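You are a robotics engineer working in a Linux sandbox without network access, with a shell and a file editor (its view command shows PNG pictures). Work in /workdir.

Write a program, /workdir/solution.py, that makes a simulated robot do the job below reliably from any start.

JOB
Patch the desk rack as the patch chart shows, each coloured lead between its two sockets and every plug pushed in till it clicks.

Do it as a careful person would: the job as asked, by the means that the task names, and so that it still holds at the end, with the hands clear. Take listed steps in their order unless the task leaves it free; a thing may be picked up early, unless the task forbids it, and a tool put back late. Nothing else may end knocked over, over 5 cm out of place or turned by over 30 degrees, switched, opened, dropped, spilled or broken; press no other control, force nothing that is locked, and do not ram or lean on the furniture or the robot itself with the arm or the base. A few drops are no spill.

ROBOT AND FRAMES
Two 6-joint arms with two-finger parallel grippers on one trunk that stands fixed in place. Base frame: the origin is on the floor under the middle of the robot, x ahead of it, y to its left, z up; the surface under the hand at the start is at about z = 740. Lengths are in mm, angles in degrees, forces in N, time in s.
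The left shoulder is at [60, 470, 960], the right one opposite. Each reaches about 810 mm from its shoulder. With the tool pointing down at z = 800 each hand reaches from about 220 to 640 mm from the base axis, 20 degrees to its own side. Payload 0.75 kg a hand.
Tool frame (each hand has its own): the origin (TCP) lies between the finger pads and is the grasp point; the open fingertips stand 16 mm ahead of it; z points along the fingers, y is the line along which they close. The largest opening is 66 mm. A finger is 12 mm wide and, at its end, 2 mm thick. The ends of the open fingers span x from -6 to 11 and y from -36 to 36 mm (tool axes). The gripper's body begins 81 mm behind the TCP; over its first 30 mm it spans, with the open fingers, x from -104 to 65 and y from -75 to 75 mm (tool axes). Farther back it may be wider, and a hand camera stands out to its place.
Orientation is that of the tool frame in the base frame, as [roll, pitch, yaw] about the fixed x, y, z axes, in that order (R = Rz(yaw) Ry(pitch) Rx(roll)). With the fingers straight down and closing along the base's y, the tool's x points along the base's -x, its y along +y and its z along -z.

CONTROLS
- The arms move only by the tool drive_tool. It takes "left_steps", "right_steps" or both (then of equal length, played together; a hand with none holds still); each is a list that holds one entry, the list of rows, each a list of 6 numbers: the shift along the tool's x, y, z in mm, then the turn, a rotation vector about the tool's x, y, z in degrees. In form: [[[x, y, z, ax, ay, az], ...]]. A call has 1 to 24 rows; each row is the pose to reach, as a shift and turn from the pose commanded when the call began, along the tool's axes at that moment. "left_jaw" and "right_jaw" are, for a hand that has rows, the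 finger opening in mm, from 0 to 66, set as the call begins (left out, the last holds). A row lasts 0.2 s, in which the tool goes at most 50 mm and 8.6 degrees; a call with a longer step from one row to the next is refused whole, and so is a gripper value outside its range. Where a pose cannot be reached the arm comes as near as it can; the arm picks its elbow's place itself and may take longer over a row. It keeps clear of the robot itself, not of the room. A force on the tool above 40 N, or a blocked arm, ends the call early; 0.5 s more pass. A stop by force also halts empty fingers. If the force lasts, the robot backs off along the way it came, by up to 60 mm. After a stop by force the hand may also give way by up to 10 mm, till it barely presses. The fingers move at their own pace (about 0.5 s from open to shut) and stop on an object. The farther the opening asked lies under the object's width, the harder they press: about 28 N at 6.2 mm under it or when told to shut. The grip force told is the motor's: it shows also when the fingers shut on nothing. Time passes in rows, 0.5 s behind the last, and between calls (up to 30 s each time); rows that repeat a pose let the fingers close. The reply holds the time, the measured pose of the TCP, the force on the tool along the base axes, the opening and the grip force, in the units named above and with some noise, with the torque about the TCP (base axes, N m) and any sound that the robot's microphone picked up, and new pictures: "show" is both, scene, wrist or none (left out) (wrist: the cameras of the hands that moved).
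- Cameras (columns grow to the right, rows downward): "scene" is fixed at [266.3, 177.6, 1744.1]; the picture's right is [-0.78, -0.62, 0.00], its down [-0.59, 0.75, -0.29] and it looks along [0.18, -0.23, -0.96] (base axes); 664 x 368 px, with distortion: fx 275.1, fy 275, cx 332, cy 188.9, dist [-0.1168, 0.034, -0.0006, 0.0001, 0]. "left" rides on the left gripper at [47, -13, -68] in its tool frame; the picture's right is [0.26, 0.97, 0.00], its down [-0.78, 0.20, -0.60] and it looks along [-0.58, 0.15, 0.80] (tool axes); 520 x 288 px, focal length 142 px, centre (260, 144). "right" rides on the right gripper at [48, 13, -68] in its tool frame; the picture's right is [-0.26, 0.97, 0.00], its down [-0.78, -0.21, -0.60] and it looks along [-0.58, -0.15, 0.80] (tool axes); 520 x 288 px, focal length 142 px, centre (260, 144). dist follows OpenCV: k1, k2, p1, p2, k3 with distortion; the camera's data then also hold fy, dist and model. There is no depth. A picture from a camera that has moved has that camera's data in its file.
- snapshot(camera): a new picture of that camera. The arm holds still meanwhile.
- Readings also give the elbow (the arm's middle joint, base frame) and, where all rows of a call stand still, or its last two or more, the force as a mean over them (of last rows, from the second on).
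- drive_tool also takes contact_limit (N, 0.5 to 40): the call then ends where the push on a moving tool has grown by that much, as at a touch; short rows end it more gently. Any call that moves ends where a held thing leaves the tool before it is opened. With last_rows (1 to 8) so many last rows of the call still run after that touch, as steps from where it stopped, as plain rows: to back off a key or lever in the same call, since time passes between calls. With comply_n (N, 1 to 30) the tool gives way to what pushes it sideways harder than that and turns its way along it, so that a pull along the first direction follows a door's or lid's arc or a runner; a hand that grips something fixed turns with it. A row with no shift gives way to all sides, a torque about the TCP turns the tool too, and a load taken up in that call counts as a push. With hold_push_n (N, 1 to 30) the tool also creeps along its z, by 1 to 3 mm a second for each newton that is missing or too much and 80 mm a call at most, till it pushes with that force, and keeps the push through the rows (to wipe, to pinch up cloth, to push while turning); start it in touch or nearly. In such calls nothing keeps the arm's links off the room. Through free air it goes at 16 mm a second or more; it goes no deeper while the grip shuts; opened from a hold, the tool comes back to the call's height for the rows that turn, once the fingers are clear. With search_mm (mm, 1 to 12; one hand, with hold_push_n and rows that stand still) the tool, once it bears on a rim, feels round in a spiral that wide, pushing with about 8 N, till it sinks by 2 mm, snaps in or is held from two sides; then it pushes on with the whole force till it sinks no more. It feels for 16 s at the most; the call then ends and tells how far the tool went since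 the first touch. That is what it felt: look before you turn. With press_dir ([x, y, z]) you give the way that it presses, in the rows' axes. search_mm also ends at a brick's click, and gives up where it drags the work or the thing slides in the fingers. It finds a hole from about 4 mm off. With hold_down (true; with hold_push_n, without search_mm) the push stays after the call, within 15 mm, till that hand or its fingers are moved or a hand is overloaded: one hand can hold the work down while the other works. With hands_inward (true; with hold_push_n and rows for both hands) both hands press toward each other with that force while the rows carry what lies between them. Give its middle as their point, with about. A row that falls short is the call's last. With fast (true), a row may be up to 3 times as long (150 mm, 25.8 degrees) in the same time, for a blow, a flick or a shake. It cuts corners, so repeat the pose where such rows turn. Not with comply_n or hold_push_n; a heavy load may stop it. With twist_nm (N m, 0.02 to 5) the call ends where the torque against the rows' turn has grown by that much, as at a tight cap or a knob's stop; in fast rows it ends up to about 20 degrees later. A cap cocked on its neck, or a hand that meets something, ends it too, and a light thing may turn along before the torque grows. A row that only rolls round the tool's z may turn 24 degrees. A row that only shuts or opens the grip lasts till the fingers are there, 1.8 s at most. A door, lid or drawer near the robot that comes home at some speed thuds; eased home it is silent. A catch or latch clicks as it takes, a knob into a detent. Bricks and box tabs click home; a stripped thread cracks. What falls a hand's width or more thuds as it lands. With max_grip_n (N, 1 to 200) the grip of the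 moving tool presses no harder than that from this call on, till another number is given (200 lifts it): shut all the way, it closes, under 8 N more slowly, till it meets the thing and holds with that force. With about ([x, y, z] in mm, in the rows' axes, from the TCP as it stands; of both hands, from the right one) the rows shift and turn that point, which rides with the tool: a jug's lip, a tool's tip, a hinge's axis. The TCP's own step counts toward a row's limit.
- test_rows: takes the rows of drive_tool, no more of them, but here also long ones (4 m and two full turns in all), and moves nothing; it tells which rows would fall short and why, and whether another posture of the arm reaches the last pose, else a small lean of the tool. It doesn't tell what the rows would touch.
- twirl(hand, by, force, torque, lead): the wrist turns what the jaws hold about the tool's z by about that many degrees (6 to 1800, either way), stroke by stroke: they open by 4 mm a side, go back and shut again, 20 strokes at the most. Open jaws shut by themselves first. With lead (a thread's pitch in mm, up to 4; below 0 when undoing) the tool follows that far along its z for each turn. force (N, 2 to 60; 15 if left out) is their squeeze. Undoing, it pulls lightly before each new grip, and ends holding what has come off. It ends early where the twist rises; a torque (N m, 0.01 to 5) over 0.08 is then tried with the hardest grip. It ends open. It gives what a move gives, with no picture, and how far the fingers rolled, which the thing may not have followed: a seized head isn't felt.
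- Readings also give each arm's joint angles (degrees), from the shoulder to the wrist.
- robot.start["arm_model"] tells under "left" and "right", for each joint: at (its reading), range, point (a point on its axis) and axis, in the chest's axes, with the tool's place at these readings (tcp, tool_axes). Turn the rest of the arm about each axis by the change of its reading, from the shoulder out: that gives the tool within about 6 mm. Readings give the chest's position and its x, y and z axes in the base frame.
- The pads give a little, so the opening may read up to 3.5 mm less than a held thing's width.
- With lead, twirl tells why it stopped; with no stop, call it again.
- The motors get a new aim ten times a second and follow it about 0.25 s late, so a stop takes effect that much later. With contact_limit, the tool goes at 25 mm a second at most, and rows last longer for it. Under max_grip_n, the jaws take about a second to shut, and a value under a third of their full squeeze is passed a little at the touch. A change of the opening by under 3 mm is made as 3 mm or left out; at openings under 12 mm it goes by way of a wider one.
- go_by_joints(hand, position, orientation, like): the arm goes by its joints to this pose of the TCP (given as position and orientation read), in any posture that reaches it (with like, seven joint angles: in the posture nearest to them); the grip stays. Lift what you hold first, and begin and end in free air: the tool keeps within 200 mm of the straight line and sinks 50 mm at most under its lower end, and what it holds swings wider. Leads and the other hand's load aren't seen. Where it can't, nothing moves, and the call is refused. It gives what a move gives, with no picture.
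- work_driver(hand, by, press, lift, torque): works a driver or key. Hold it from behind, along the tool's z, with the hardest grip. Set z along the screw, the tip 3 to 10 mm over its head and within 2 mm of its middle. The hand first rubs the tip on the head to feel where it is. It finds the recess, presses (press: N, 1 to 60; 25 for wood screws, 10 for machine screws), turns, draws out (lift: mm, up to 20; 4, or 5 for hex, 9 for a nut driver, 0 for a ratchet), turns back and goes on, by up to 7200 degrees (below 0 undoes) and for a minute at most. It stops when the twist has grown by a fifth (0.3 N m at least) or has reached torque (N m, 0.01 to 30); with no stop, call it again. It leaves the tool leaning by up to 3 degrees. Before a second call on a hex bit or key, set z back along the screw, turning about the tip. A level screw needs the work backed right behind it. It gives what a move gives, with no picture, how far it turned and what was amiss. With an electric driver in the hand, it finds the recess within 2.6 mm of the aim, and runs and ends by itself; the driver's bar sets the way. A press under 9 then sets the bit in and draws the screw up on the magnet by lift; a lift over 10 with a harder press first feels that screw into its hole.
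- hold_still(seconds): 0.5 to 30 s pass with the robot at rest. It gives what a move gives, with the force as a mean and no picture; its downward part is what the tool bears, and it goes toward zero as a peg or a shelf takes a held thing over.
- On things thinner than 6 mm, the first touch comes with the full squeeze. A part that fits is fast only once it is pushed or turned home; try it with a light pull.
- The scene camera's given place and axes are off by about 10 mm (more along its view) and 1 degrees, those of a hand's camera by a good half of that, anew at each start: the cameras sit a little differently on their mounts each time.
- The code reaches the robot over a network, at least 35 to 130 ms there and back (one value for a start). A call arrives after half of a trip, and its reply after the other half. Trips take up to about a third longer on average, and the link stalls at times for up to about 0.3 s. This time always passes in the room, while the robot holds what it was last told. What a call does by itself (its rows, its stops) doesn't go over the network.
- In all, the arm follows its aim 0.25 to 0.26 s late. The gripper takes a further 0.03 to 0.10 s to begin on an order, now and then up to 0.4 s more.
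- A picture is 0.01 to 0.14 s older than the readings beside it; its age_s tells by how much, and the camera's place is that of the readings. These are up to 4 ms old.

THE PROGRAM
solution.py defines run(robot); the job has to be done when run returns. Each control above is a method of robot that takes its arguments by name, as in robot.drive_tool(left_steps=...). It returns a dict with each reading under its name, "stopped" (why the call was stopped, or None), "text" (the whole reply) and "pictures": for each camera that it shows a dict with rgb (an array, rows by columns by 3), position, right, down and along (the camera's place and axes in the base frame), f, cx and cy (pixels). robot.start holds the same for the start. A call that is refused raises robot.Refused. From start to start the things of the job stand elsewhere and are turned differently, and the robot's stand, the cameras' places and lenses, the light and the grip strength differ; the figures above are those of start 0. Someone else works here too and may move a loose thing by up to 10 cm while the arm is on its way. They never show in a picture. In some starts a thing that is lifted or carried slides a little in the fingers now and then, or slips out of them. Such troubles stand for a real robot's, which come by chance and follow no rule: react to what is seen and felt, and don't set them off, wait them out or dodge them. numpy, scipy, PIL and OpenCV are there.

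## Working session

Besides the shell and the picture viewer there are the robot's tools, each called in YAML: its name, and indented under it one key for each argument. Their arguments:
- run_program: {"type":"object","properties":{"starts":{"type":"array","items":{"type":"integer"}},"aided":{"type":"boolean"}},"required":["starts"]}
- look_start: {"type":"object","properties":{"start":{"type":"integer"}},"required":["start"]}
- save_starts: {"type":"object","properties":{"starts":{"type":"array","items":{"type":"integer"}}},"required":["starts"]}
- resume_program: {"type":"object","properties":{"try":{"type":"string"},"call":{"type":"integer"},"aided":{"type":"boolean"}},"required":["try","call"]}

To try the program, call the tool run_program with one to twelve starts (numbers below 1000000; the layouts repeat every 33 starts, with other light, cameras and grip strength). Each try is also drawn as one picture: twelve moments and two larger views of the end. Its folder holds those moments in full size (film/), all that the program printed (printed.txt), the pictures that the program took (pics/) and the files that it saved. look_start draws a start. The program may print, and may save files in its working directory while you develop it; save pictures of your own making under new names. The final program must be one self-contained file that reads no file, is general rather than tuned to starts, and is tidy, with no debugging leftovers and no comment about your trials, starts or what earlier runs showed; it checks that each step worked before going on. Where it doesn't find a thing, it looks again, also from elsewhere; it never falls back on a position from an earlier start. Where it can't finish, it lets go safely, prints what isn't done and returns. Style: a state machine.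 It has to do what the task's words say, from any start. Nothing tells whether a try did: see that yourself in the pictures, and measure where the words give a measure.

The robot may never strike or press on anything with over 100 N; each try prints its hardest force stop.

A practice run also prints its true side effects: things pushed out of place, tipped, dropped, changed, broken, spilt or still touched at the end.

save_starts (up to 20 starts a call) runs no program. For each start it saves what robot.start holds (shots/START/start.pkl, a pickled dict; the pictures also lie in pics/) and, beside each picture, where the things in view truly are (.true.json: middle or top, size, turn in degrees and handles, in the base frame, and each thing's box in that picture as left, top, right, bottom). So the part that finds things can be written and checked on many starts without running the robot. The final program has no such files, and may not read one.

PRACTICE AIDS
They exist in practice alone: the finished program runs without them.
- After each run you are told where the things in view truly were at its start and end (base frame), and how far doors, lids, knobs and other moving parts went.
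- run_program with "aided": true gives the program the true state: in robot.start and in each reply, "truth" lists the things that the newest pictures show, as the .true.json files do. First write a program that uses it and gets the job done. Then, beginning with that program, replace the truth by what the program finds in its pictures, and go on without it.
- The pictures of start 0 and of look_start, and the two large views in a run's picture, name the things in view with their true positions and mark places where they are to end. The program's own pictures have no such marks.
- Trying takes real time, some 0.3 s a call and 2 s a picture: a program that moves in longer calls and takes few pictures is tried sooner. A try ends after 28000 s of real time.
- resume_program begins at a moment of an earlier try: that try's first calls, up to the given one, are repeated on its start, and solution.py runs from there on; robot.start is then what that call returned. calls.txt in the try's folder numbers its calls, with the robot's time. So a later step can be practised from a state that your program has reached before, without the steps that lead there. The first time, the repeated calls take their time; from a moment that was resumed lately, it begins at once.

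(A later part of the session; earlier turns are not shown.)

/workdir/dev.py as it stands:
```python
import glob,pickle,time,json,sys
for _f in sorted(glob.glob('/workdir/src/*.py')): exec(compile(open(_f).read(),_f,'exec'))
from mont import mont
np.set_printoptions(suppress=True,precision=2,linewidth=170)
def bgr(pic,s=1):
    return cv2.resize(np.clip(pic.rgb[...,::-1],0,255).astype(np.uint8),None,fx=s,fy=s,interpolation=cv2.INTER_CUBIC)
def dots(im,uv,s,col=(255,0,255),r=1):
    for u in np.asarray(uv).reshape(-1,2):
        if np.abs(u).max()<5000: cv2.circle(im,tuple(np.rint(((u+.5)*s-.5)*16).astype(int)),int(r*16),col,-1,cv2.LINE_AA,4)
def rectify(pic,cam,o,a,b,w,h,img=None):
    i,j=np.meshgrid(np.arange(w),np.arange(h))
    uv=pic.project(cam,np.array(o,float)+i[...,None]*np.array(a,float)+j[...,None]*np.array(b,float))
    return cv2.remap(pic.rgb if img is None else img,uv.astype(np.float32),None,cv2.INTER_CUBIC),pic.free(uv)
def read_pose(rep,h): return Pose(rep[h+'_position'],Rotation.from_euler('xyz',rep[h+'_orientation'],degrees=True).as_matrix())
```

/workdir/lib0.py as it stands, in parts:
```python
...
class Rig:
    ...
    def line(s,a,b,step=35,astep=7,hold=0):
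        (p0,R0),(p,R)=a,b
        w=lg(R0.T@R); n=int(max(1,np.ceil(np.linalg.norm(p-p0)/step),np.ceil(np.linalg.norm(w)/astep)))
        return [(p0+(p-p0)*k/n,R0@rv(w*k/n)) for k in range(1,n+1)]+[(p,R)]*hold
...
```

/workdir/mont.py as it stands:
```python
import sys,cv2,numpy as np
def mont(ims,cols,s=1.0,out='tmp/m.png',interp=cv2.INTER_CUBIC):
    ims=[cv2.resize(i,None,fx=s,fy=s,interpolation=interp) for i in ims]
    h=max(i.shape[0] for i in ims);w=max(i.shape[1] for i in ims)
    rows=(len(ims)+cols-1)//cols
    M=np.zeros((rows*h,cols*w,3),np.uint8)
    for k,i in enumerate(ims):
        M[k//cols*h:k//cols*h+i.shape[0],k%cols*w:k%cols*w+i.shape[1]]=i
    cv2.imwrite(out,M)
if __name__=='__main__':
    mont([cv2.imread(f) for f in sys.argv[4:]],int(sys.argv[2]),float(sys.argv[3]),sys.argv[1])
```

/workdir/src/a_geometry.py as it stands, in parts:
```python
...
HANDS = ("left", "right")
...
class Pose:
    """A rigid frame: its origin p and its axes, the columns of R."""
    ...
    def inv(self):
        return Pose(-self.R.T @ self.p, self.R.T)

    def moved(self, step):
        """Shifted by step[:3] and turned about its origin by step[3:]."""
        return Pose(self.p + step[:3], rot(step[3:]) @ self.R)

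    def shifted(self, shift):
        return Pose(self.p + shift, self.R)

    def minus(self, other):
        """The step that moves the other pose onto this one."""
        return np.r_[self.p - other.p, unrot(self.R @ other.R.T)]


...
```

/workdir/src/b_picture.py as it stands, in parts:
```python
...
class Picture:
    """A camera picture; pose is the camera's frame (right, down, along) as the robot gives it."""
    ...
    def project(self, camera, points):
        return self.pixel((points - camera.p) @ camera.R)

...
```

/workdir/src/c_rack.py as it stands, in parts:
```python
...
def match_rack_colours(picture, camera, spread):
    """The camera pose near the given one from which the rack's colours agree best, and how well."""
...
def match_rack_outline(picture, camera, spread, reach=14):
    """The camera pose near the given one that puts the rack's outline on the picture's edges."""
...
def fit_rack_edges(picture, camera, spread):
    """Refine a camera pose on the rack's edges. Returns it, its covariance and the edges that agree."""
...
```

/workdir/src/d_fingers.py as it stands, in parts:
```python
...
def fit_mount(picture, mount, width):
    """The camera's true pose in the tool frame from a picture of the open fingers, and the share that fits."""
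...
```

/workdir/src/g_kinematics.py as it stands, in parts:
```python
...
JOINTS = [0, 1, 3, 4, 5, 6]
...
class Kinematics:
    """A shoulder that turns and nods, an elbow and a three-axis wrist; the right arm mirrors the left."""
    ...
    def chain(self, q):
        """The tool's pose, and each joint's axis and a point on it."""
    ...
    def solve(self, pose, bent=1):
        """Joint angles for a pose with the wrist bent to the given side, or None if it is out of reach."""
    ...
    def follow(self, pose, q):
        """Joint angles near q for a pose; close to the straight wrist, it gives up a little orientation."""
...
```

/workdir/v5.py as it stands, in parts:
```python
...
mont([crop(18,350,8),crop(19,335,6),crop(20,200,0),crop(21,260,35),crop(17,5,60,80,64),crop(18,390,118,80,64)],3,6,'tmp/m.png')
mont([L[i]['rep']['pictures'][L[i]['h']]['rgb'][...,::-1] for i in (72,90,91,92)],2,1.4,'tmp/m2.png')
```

```bash
cd /workdir; cat > src/h_errors.py <<'E'


class Errors:
    """What lies between an arm's readings and where its tool is in the desk frame: a Kalman filter.

    Its state holds the shoulder's misplacement, each joint's offset, sag and passing error, and the
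    hand's misplacement on the wrist."""

    BASE, OFFSET, SAG, PASSING, HAND = slice(0, 6), slice(6, 12), slice(12, 18), slice(18, 24), slice(24, 30)
    PASSING_SPREAD = np.array([0.08, 0.12, 0.12, 0.25, 0.25, 0.25])

    def __init__(self, kinematics, origin, spread):
        self.kinematics = kinematics
        self.origin = np.array(origin, float)
        self.state = np.zeros(30)
        self.cover = np.diag(np.r_[[spread] * 3, 0.4, 0.4, 0.4, 1, 1, 1, 1.5, 1.5, 1.5, 0.1, 0.5, 0.5, 0.5, 0.5, 0.5,
                                   self.PASSING_SPREAD, 1, 1, 1, 0.5, 0.5, 0.5] ** 2)
        self.last = None

    def joints(self, q, state):
        pose, axes, points = self.kinematics.chain(q)
        mass = pose([10, 0, -110])
        lever = np.cross(axes, mass - points)[:, 2] / np.array([1, 400, 300, 100, 100, 100])
        return q + state[self.OFFSET] + state[self.SAG] * lever + state[self.PASSING]

    def tool(self, q, state=None):
        """The tool's true pose in the desk frame at these readings."""
        state = self.state if state is None else state
        shoulder = Pose(self.kinematics.shoulder)
        base = shoulder.moved(state[self.BASE]).shifted(-self.origin) @ shoulder.inv()
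        return base @ self.kinematics.pose(self.joints(q, state)) @ Pose(0 * Z).moved(state[self.HAND])

    def arrive(self, q):
        """Let the passing errors fade with the way the joints have come."""
        if self.last is not None:
            keep = np.ones(30)
            keep[self.PASSING] = 0.9 * np.exp(-np.linalg.norm(q - self.last) / 60.0)
            self.state *= keep
            self.cover *= np.outer(keep, keep)
            self.cover[self.PASSING, self.PASSING] += np.diag((1 - keep[self.PASSING] ** 2) * self.PASSING_SPREAD ** 2)
        self.last = np.array(q)

    def expect(self, q, mount):
        """The camera's pose, its covariance, and its slope with respect to the state."""
        camera = self.tool(q) @ mount
        slope = np.stack([(self.tool(q, self.state + 0.01 * e) @ mount).minus(camera) * 100 for e in np.eye(30)], 1)
        return camera, slope @ self.cover @ slope.T, slope

    def learn(self, q, mount, seen, information):
        """Take in a camera pose that was measured with the given information matrix."""
        camera, cover, slope = self.expect(q, mount)
        floor = np.diag([0.2, 0.2, 0.2, 0.08, 0.08, 0.08]) ** 2
        gain = self.cover @ slope.T @ np.linalg.solve(np.eye(6) + information @ (cover + floor), information)
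        self.state += gain @ seen.minus(camera)
        self.cover -= gain @ slope @ self.cover
        self.cover = (self.cover + self.cover.T) / 2
E
cat > t3.py <<'E'
from dev import *
def mask(pic,mount):
    a,b=pic.project(mount,np.array([[10,-30,17.],[10,30,17]])); j,i=np.mgrid[:288,:520]
    under=(j-a[1])>(i-a[0])*(b[1]-a[1])/(b[0]-a[0])
    dark=(pic.rgb.max(-1)<110)&(np.ptp(pic.rgb,axis=-1)<22)&under
    pic.blocked[:]=cv2.dilate(cv2.morphologyEx(dark.astype(np.uint8),cv2.MORPH_OPEN,np.ones((7,7))),np.ones((7,7)))
def views(run):
    L=pickle.load(open(f'runs/{run}/log.pkl','rb')); st=pickle.load(open(f'shots/{run.split("start")[1]}/start.pkl','rb'))
    V=[];M={};K={}
    for h in HANDS:
        pic=Picture(st['pictures'][h]); M[h]=fit_mount(pic,read_pose(st,h).inv()@pic.pose,66)[0]; K[h]=Kinematics(st,h)
    for i,e in enumerate(L):
        for h,p in e['rep']['pictures'].items():
            if h=='scene' or 'chart' in e['tag'] or (e['tag']=='finger' and e['rep'][h+'_gripper_width']<60): continue
            pic=Picture(p); mask(pic,M[h]); q=K[h].follow(read_pose(e['rep'],h),np.array(e['rep'][h+'_joint angles'])[JOINTS])
            V.append(dict(run=run,i=i,h=h,tag=e['tag'],pic=pic,q=q,mount=M[h],kin=K[h],rep=e['rep']))
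    return V
ORG={'0':[557,-62,738],'10':[555,17,738]}
if __name__=='__main__':
  out=[];ims=[];E={}
  for run in ('004_start0','005_start0','007_start10'):
    s=run.split('start')[1]
    for v in views(run):
        er=E.setdefault((s,v['h']),Errors(v['kin'],ORG[s],10)); er.arrive(v['q']); cam0,cov,_=er.expect(v['q'],v['mount']); sp=np.sqrt(np.diag(cov))+[.5,.5,.5,.15,.15,.15]
        pic=v['pic']; cam=cam0
        if sp[:3].max()>6: cam,_=match_rack_colours(pic,cam,sp)
        cam=match_rack_outline(pic,cam,sp,8 if sp[:3].max()<6 else 14)
        cam2,c2,n=fit_rack_edges(pic,cam,sp)
        if n>100: er.learn(v['q'],v['mount'],cam2,np.linalg.inv(c2)/6)
        print(run,v['i'],v['h'],v['tag'],n,cam2.minus(cam0),sp)
        v['cam']=cam2;v['n']=n;out.append(v)
        im=bgr(pic,2); dots(im,pic.project(cam2,RACK_EDGES[0]),2); ims.append(cv2.resize(im[:320],None,fx=.5,fy=.5,interpolation=cv2.INTER_AREA))
  for k,er in E.items(): print(k,er.state.reshape(5,6))
  pickle.dump(out,open('tmp/V.pkl','wb')); mont(ims[-30:],3,1)
E
python t3.py
```

```text
004_start0 0 right start 149 [ -0.67 -13.53 -19.05   0.59  -2.67   0.82] [12.89 12.71 14.59  2.11  2.18  2.08]
004_start0 0 left start 135 [ 9.09 -1.43 11.61 -1.18  4.42  0.14] [13.96 12.44 16.22  2.27  2.05  2.08]
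004_start0 2 left a 149 [ 1.59  5.6   1.85 -0.45  0.84 -0.46] [3.99 4.93 3.83 0.65 0.76 0.7 ]
004_start0 3 left b 110 [ 11.13   0.33 -10.29   0.84  -0.92   1.08] [2.4  2.11 2.35 0.56 0.55 0.66]
004_start0 4 left c 90 [-0.86 -1.75  1.48  0.1   1.13 -0.07] [1.77 1.76 1.95 0.52 0.5  0.58]
004_start0 5 left c2 98 [-2.26  2.14 -3.36 -0.62 -0.3  -1.29] [1.83 1.81 2.01 0.53 0.51 0.6 ]
004_start0 6 left c3 107 [ 1.81 -2.35 -2.31 -0.26  0.48 -1.16] [2.09 1.93 2.51 0.56 0.52 0.6 ]
004_start0 8 left e 218 [ -4.27  -2.92 -10.76  -0.31  -1.87   0.35] [2.53 2.48 2.12 0.78 0.91 0.52]
004_start0 9 left f 0 [0. 0. 0. 0. 0. 0.] [2.13 2.12 1.94 0.63 0.64 0.47]
004_start0 10 left g 220 [-16.05  -4.03  -1.59   1.52  -1.58   0.39] [2.14 2.15 2.16 0.66 0.62 0.54]
004_start0 11 left h 278 [-0.84  4.06  7.51 -0.35  3.72 -1.13] [1.58 1.96 2.09 0.62 0.65 0.63]
004_start0 12 left i 128 [-3.9   0.1  -3.5   0.66 -1.91  0.15] [1.4  1.56 1.81 0.51 0.42 0.49]
004_start0 13 left j 135 [ 0.33  1.87 -1.4  -0.61  0.57 -0.18] [1.2  1.45 1.7  0.41 0.36 0.4 ]
005_start0 0 right start 145 [-4.35 -2.54 -2.22  0.18 -0.68  0.07] [3.15 3.42 2.99 0.46 0.62 0.42]
005_start0 0 left start 134 [-3.06 -1.13  9.41  0.7   0.71 -0.1 ] [1.86 1.7  2.   0.5  0.5  0.47]
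005_start0 2 left a 174 [-0.45 -1.66  8.52  0.3   1.43  0.05] [1.48 1.59 1.78 0.45 0.45 0.43]
005_start0 6 left front 0 [-1.86 -1.13 -0.85  0.34 -2.27 -0.39] [2.06 1.89 2.14 0.51 0.68 0.55]
005_start0 7 left front 29 [-0.43 -2.46  2.36 -0.57 -0.01 -0.1 ] [1.75 1.87 2.08 0.51 0.63 0.55]
005_start0 8 left front 77 [-2.85 -2.59  3.9  -0.44  0.88 -0.2 ] [1.58 1.85 2.1  0.52 0.58 0.56]
005_start0 9 left front 65 [-7.21 -2.6   1.63 -0.39 -0.38 -0.66] [1.65 1.83 2.28 0.53 0.54 0.57]
005_start0 10 left front 54 [-2.47 -1.48  0.5  -0.34 -0.45  0.78] [1.92 1.85 2.67 0.55 0.52 0.57]
005_start0 15 left top 233 [ -0.8   -2.4  -10.43  -0.07  -0.2   -0.14] [1.34 1.53 2.02 0.51 0.44 0.46]
005_start0 16 left top 171 [-0.66 -2.09 -5.56 -0.06 -0.56  0.04] [1.35 1.3  1.68 0.43 0.37 0.39]
005_start0 17 left top 173 [ 1.57  1.67 -1.52  0.28 -0.12  0.09] [1.17 1.31 1.59 0.42 0.34 0.41]
005_start0 18 left work 106 [ 5.69 -1.21 -0.15 -0.72  2.02 -0.36] [1.36 1.48 1.71 0.43 0.37 0.43]
005_start0 19 left work 133 [ 0.08  0.11 -0.46 -0.33  0.47 -0.09] [1.06 1.24 1.48 0.39 0.32 0.39]
005_start0 20 left work 203 [-1.2  -0.99 -0.19 -0.01  0.04 -0.18] [1.08 1.21 1.54 0.39 0.33 0.38]
005_start0 21 left work 239 [-0.97  0.29 -0.45  0.08  0.06 -0.3 ] [1.11 1.23 1.64 0.39 0.34 0.36]
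005_start0 22 left work 192 [-0.42  0.39 -0.54  0.06 -0.09 -0.42] [1.15 1.23 1.8  0.4  0.37 0.35]
005_start0 49 left park 93 [ -3.67  -4.54 -16.03  -0.52  -1.4   -0.59] [1.47 1.26 2.15 0.45 0.49 0.43]
005_start0 50 right a 165 [ 8.61  2.81  5.8  -0.25  1.12 -0.14] [3.02 2.97 2.63 0.6  0.57 0.65]
005_start0 54 right front 0 [ 1.87 -0.02 -2.47  3.66  2.18 -0.1 ] [5.99 4.37 3.44 0.85 1.44 0.98]
005_start0 55 right front 0 [ 4.    2.06 -1.    0.63  2.6  -0.13] [5.22 4.3  3.3  0.86 1.4  0.95]
005_start0 56 right front 0 [ 4.57  2.79 -0.2   0.58  2.98  0.47] [4.46 4.28 3.25 0.88 1.32 0.92]
005_start0 57 right front 46 [ 1.63  6.79  4.54  0.11 -1.06 -1.19] [3.86 4.21 3.42 0.9  1.21 0.9 ]
005_start0 58 right front 39 [-2.6   9.32  6.98  0.21 -0.36 -0.98] [3.52 4.06 3.9  0.91 1.09 0.88]
005_start0 63 right top 239 [-3.62  3.17 -0.01  0.23 -0.84 -0.37] [2.99 3.29 2.56 1.03 1.04 0.71]
005_start0 64 right top 237 [ 1.11  1.87  9.6  -0.75  1.6  -0.77] [1.94 1.55 2.29 0.47 0.45 0.42]
005_start0 65 right top 122 [ 3.02  1.23 -5.47  0.   -1.42 -0.41] [1.68 1.63 1.82 0.45 0.4  0.43]
005_start0 66 right work 75 [ 2.28 -8.88  3.58  0.83  1.21 -0.97] [2.36 2.57 2.56 0.54 0.55 0.49]
005_start0 67 right work 109 [-1.72  2.16  3.77  1.46  0.69 -0.27] [1.98 2.26 2.29 0.54 0.47 0.51]
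005_start0 68 right work 115 [-0.73  4.44 -1.34  0.1  -0.04  0.04] [1.12 1.29 1.56 0.42 0.34 0.4 ]
005_start0 69 right work 128 [-0.56  0.23 -1.59 -0.01 -0.41 -0.05] [1.16 1.29 1.64 0.41 0.33 0.39]
005_start0 70 right work 151 [ 0.59  0.67 -1.97 -0.05 -0.21 -0.03] [1.18 1.29 1.69 0.41 0.34 0.37]
005_start0 97 right park 56 [ 0.25 -0.49  1.89  0.58 -0.24 -0.19] [1.69 1.47 2.46 0.49 0.5  0.44]
007_start10 0 right start 161 [  4.     5.63 -27.63   0.13  -1.23   5.04] [13.35 12.33 14.46  2.28  1.97  2.1 ]
007_start10 0 left start 135 [ 0.72 30.42  4.38 -0.46  1.2  -0.78] [13.24 12.49 14.81  2.21  2.08  2.09]
007_start10 6 left finger 74 [ 3.1  15.1   0.95 -0.2  -0.61 -0.96] [6.45 7.01 4.7  1.08 1.28 0.93]
007_start10 12 left cal 221 [  3.8   16.7  -15.92  -0.59  -0.76  -2.1 ] [5.59 7.35 4.51 1.16 1.53 1.26]
007_start10 13 left cal 332 [-2.23 -4.02  6.9   1.01  1.68  0.71] [2.72 1.7  3.36 0.53 0.53 0.5 ]
007_start10 14 left cal 185 [-4.15 -0.97  3.87  0.1   0.39  0.36] [1.28 1.43 1.76 0.42 0.4  0.43]
007_start10 15 left cal 91 [-0.26  2.51  3.16 -0.13  0.58 -0.17] [1.68 1.61 1.85 0.46 0.4  0.47]
007_start10 16 left cal 120 [-0.13 -2.28  0.68  0.27  0.38  0.12] [1.41 1.73 1.92 0.47 0.45 0.5 ]
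007_start10 17 left cal 125 [ 0.51 -1.41 -4.48  0.86 -1.11  1.51] [1.53 1.85 2.54 0.5  0.43 0.47]
007_start10 18 left cal 56 [-0.25  0.08  1.1  -0.08 -0.01  0.01] [1.36 1.58 1.91 0.48 0.42 0.47]
007_start10 19 left cal 59 [-1.94  3.36  2.33 -0.18 -0.28  0.05] [1.7  1.85 2.19 0.52 0.43 0.53]
007_start10 20 left cal 150 [-1.18  5.23  1.28 -0.   -0.56  0.3 ] [1.47 1.85 2.33 0.56 0.46 0.51]
007_start10 21 left cal 113 [-1.02  2.81 -0.35  0.17 -0.21  0.09] [1.28 1.44 1.92 0.43 0.39 0.39]
007_start10 23 left neg 0 [-0.65 -0.32  0.55 -0.25  0.28  0.29] [2.12 1.66 2.09 0.48 0.63 0.55]
007_start10 24 left neg2 0 [0. 0. 0. 0. 0. 0.] [1.75 1.75 2.02 0.52 0.45 0.55]
007_start10 72 left push 94 [ 0.92 -1.96 -1.24 -0.19 -0.43  0.39] [1.43 1.79 2.28 0.51 0.46 0.49]
007_start10 78 right finger 52 [-11.72  13.07   8.14   1.18  -0.67  -0.65] [7.22 7.93 5.08 1.09 1.28 0.99]
007_start10 84 right cal 337 [ 0.47  8.78 22.66  0.02 -2.19 -2.68] [6.73 8.12 4.96 1.17 1.54 1.33]
007_start10 85 right cal 374 [ 3.25  0.37  5.82  0.24  0.34 -0.29] [2.69 1.66 3.32 0.53 0.53 0.49]
007_start10 86 right cal 202 [-1.32  0.96  2.03  0.09  0.28  0.08] [1.25 1.4  1.74 0.42 0.39 0.43]
007_start10 87 right cal 80 [-1.83  1.07  1.94 -0.52  0.09 -0.57] [1.66 1.63 1.85 0.46 0.4  0.47]
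007_start10 88 right cal 133 [-1.07  1.37  5.88  0.12 -0.81 -0.18] [1.39 1.69 1.91 0.47 0.44 0.5 ]
007_start10 89 right cal 192 [-0.57 -2.22 -2.76 -0.07  0.23 -0.27] [1.52 1.87 2.59 0.5  0.43 0.47]
007_start10 90 right cal 58 [ 1.99  1.09  2.38  0.27 -0.43  0.08] [1.35 1.57 1.92 0.47 0.41 0.47]
007_start10 91 right cal 49 [-0.51  0.16 -1.61 -0.04 -0.16 -0.12] [1.66 1.82 2.2  0.51 0.42 0.53]
007_start10 92 right cal 167 [ 0.32 -2.65 -0.23  0.24  0.16 -0.09] [1.46 1.82 2.34 0.56 0.46 0.51]
007_start10 93 right cal 137 [ 0.31 -0.59  0.07  0.14  0.14  0.13] [1.28 1.43 1.93 0.43 0.38 0.39]
007_start10 95 right neg 30 [1.47 1.67 2.53 0.1  0.55 0.1 ] [2.08 1.7  2.08 0.49 0.63 0.55]
007_start10 96 right neg2 0 [0. 0. 0. 0. 0. 0.] [1.72 1.74 2.03 0.52 0.45 0.55]
('0', 'right') [[  2.92  -1.24 -27.48   0.29   0.06   0.06]
 [  0.31  -2.11  -0.44  -1.57   1.2   -0.21]
 [  0.    -0.2   -0.02  -0.32  -0.04  -0.01]
 [  0.01   0.03  -0.     0.01  -0.07   0.04]
 [ -1.2   -1.3    0.51  -0.47   0.18  -0.01]]
('0', 'left') [[  8.18   3.64 -12.19  -0.44  -1.54   0.09]
 [ -0.7    0.66  -0.06   3.72   0.77  -1.28]
 [  0.     0.16  -0.14   0.19   0.42   0.08]
 [  0.01   0.01   0.02  -0.01  -0.01  -0.05]
 [ -1.93   1.06  -0.3    0.21   0.94   0.07]]
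('10', 'right') [[ 5.74 24.05  1.44  0.4   0.42  0.02]
 [ 0.16  0.28 -0.19 -0.12  0.77 -3.64]
 [ 0.    0.08 -0.29 -0.01  0.06 -0.03]
 [-0.   -0.    0.    0.   -0.    0.  ]
 [-0.89 -0.29 -0.52 -0.23  0.25 -0.4 ]]
('10', 'left') [[ 5.22 30.3   2.12 -0.19  0.39 -0.02]
 [ 0.13  0.33  0.34  0.6   0.36 -0.7 ]
 [ 0.    0.34  0.15 -0.27 -0.52 -0.01]
 [-0.   -0.    0.    0.    0.    0.  ]
 [-2.25  0.01  0.78  0.02  0.63  0.06]]
```

View /workdir/tmp/m.png

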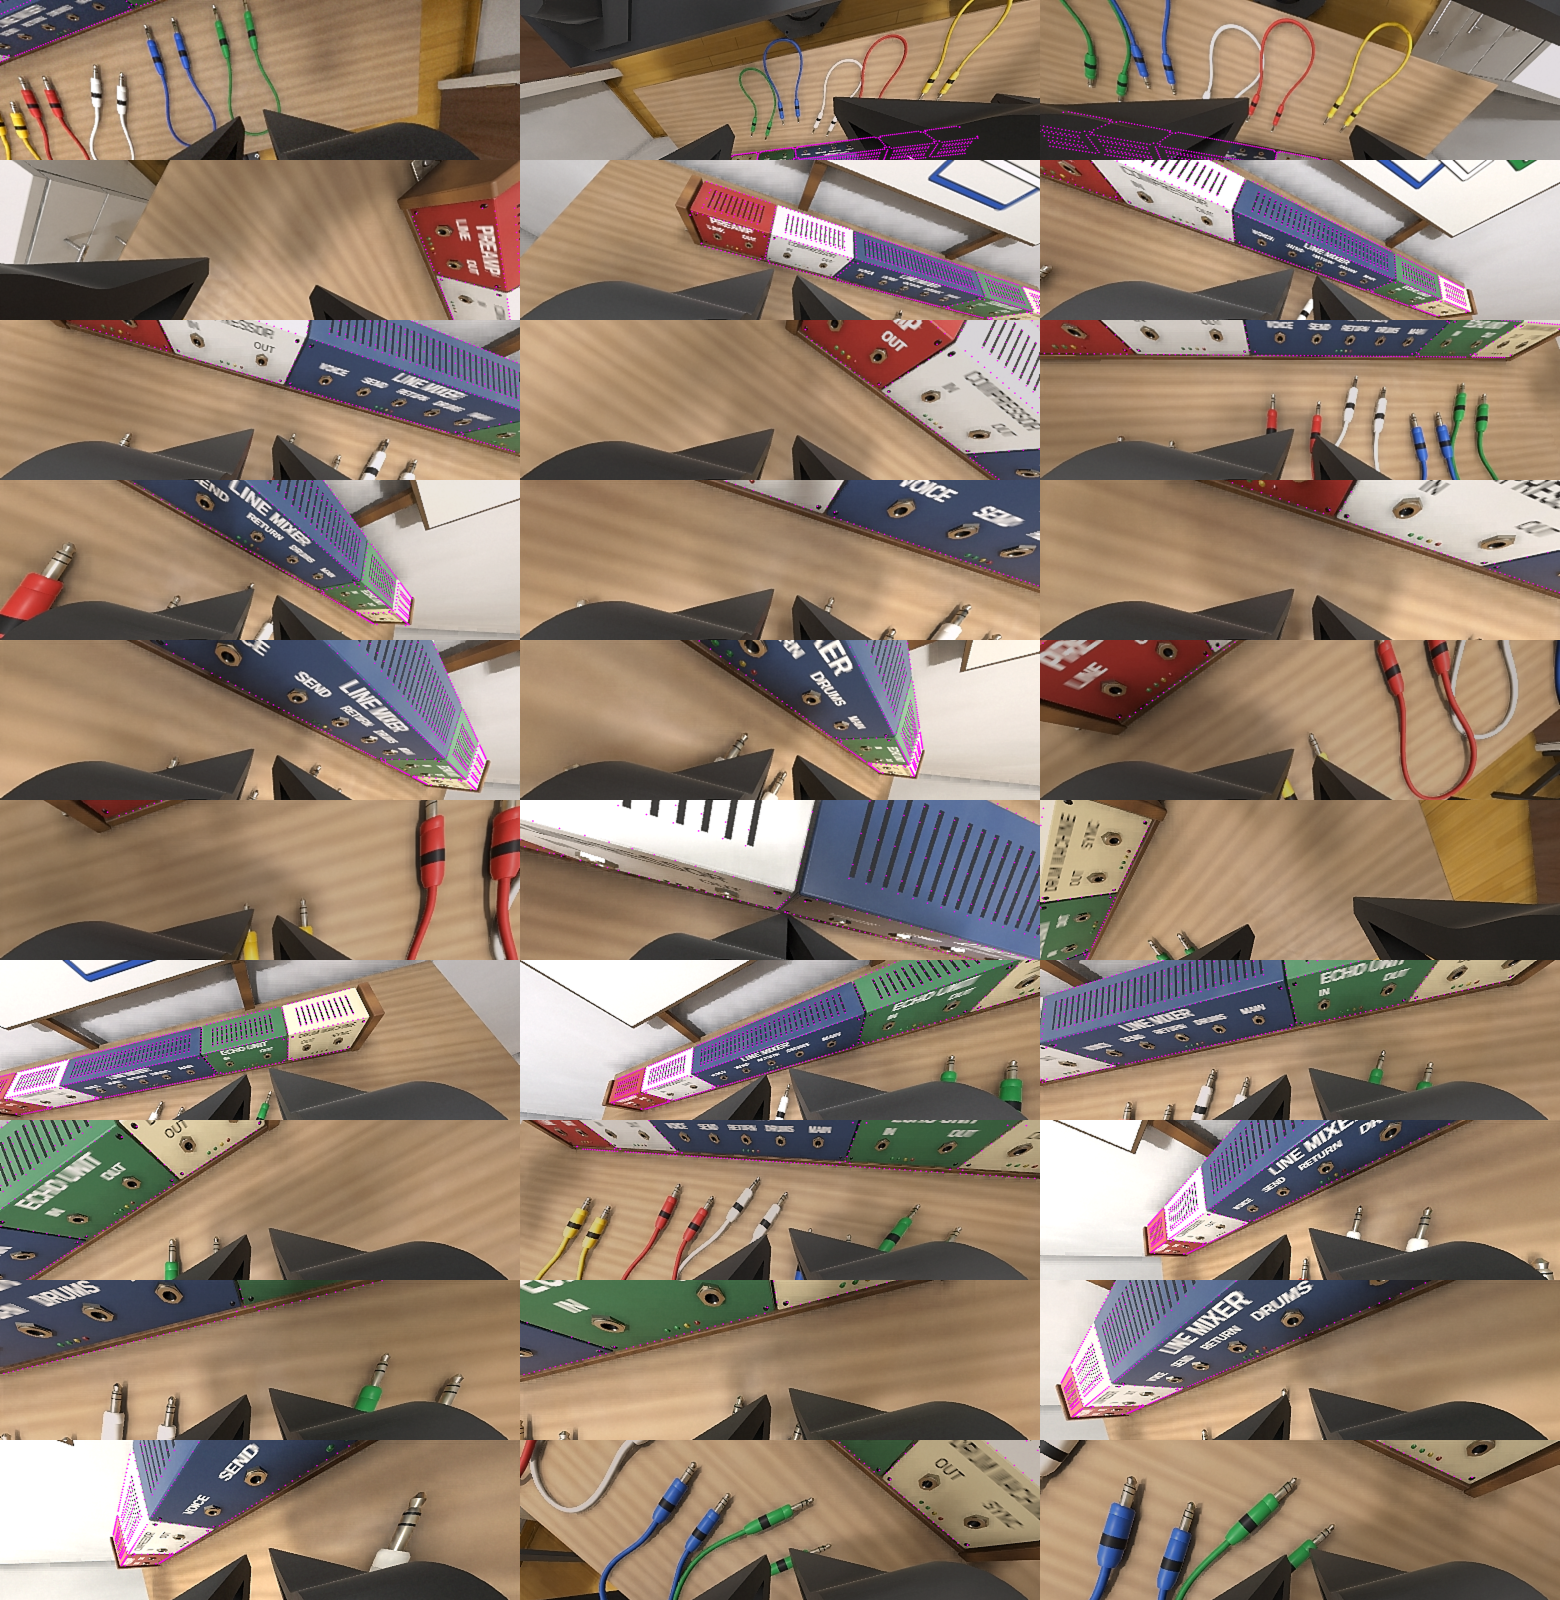

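```bash
cd /workdir; cat > v7.py <<'E'
from dev import *
V=pickle.load(open('tmp/V.pkl','rb'))
def get(run,i): return [v for v in V if v['run'][:3]==run and v['i']==i][0]
ims=[]
for run,i,kind,y0 in (('007',14,'face',300),('007',86,'face',50),('007',15,'face',420),('007',87,'face',-100),('007',72,'top',240),('005',16,'top',420),('005',64,'top',-50),('005',21,'top',200)):
    v=get(run,i);s=.25
    if kind=='face': im,_=rectify(v['pic'],v['cam'],[0,y0,80],[0,-s,0],[0,0,-s],1500,360)
    else: im,_=rectify(v['pic'],v['cam'],[75,y0,70],[0,-s,0],[-s,0,0],1500,360)
    im=np.clip(im[...,::-1],0,255).astype(np.uint8).copy()
    for y in range(y0//10*10,y0-375,-10): cv2.line(im,(int((y0-y)/s),0),(int((y0-y)/s),12 if y%50 else 25),(255,0,255)); 
    for y in range(y0//50*50,y0-375,-50): cv2.putText(im,str(y),(int((y0-y)/s)+2,36),0,.45,(255,0,255))
    for z in range(0,80,10): r=int(((80 if kind=='face' else 75)-z)/s); cv2.line(im,(0,r),(14,r),(255,0,255)); cv2.putText(im,str(z),(16,r+4),0,.4,(255,0,255))
    ims.append(im)
mont(ims[:4],1,1);mont(ims[4:],1,1,'tmp/m2.png')
E
python v7.py
```

```text
(no output)
```

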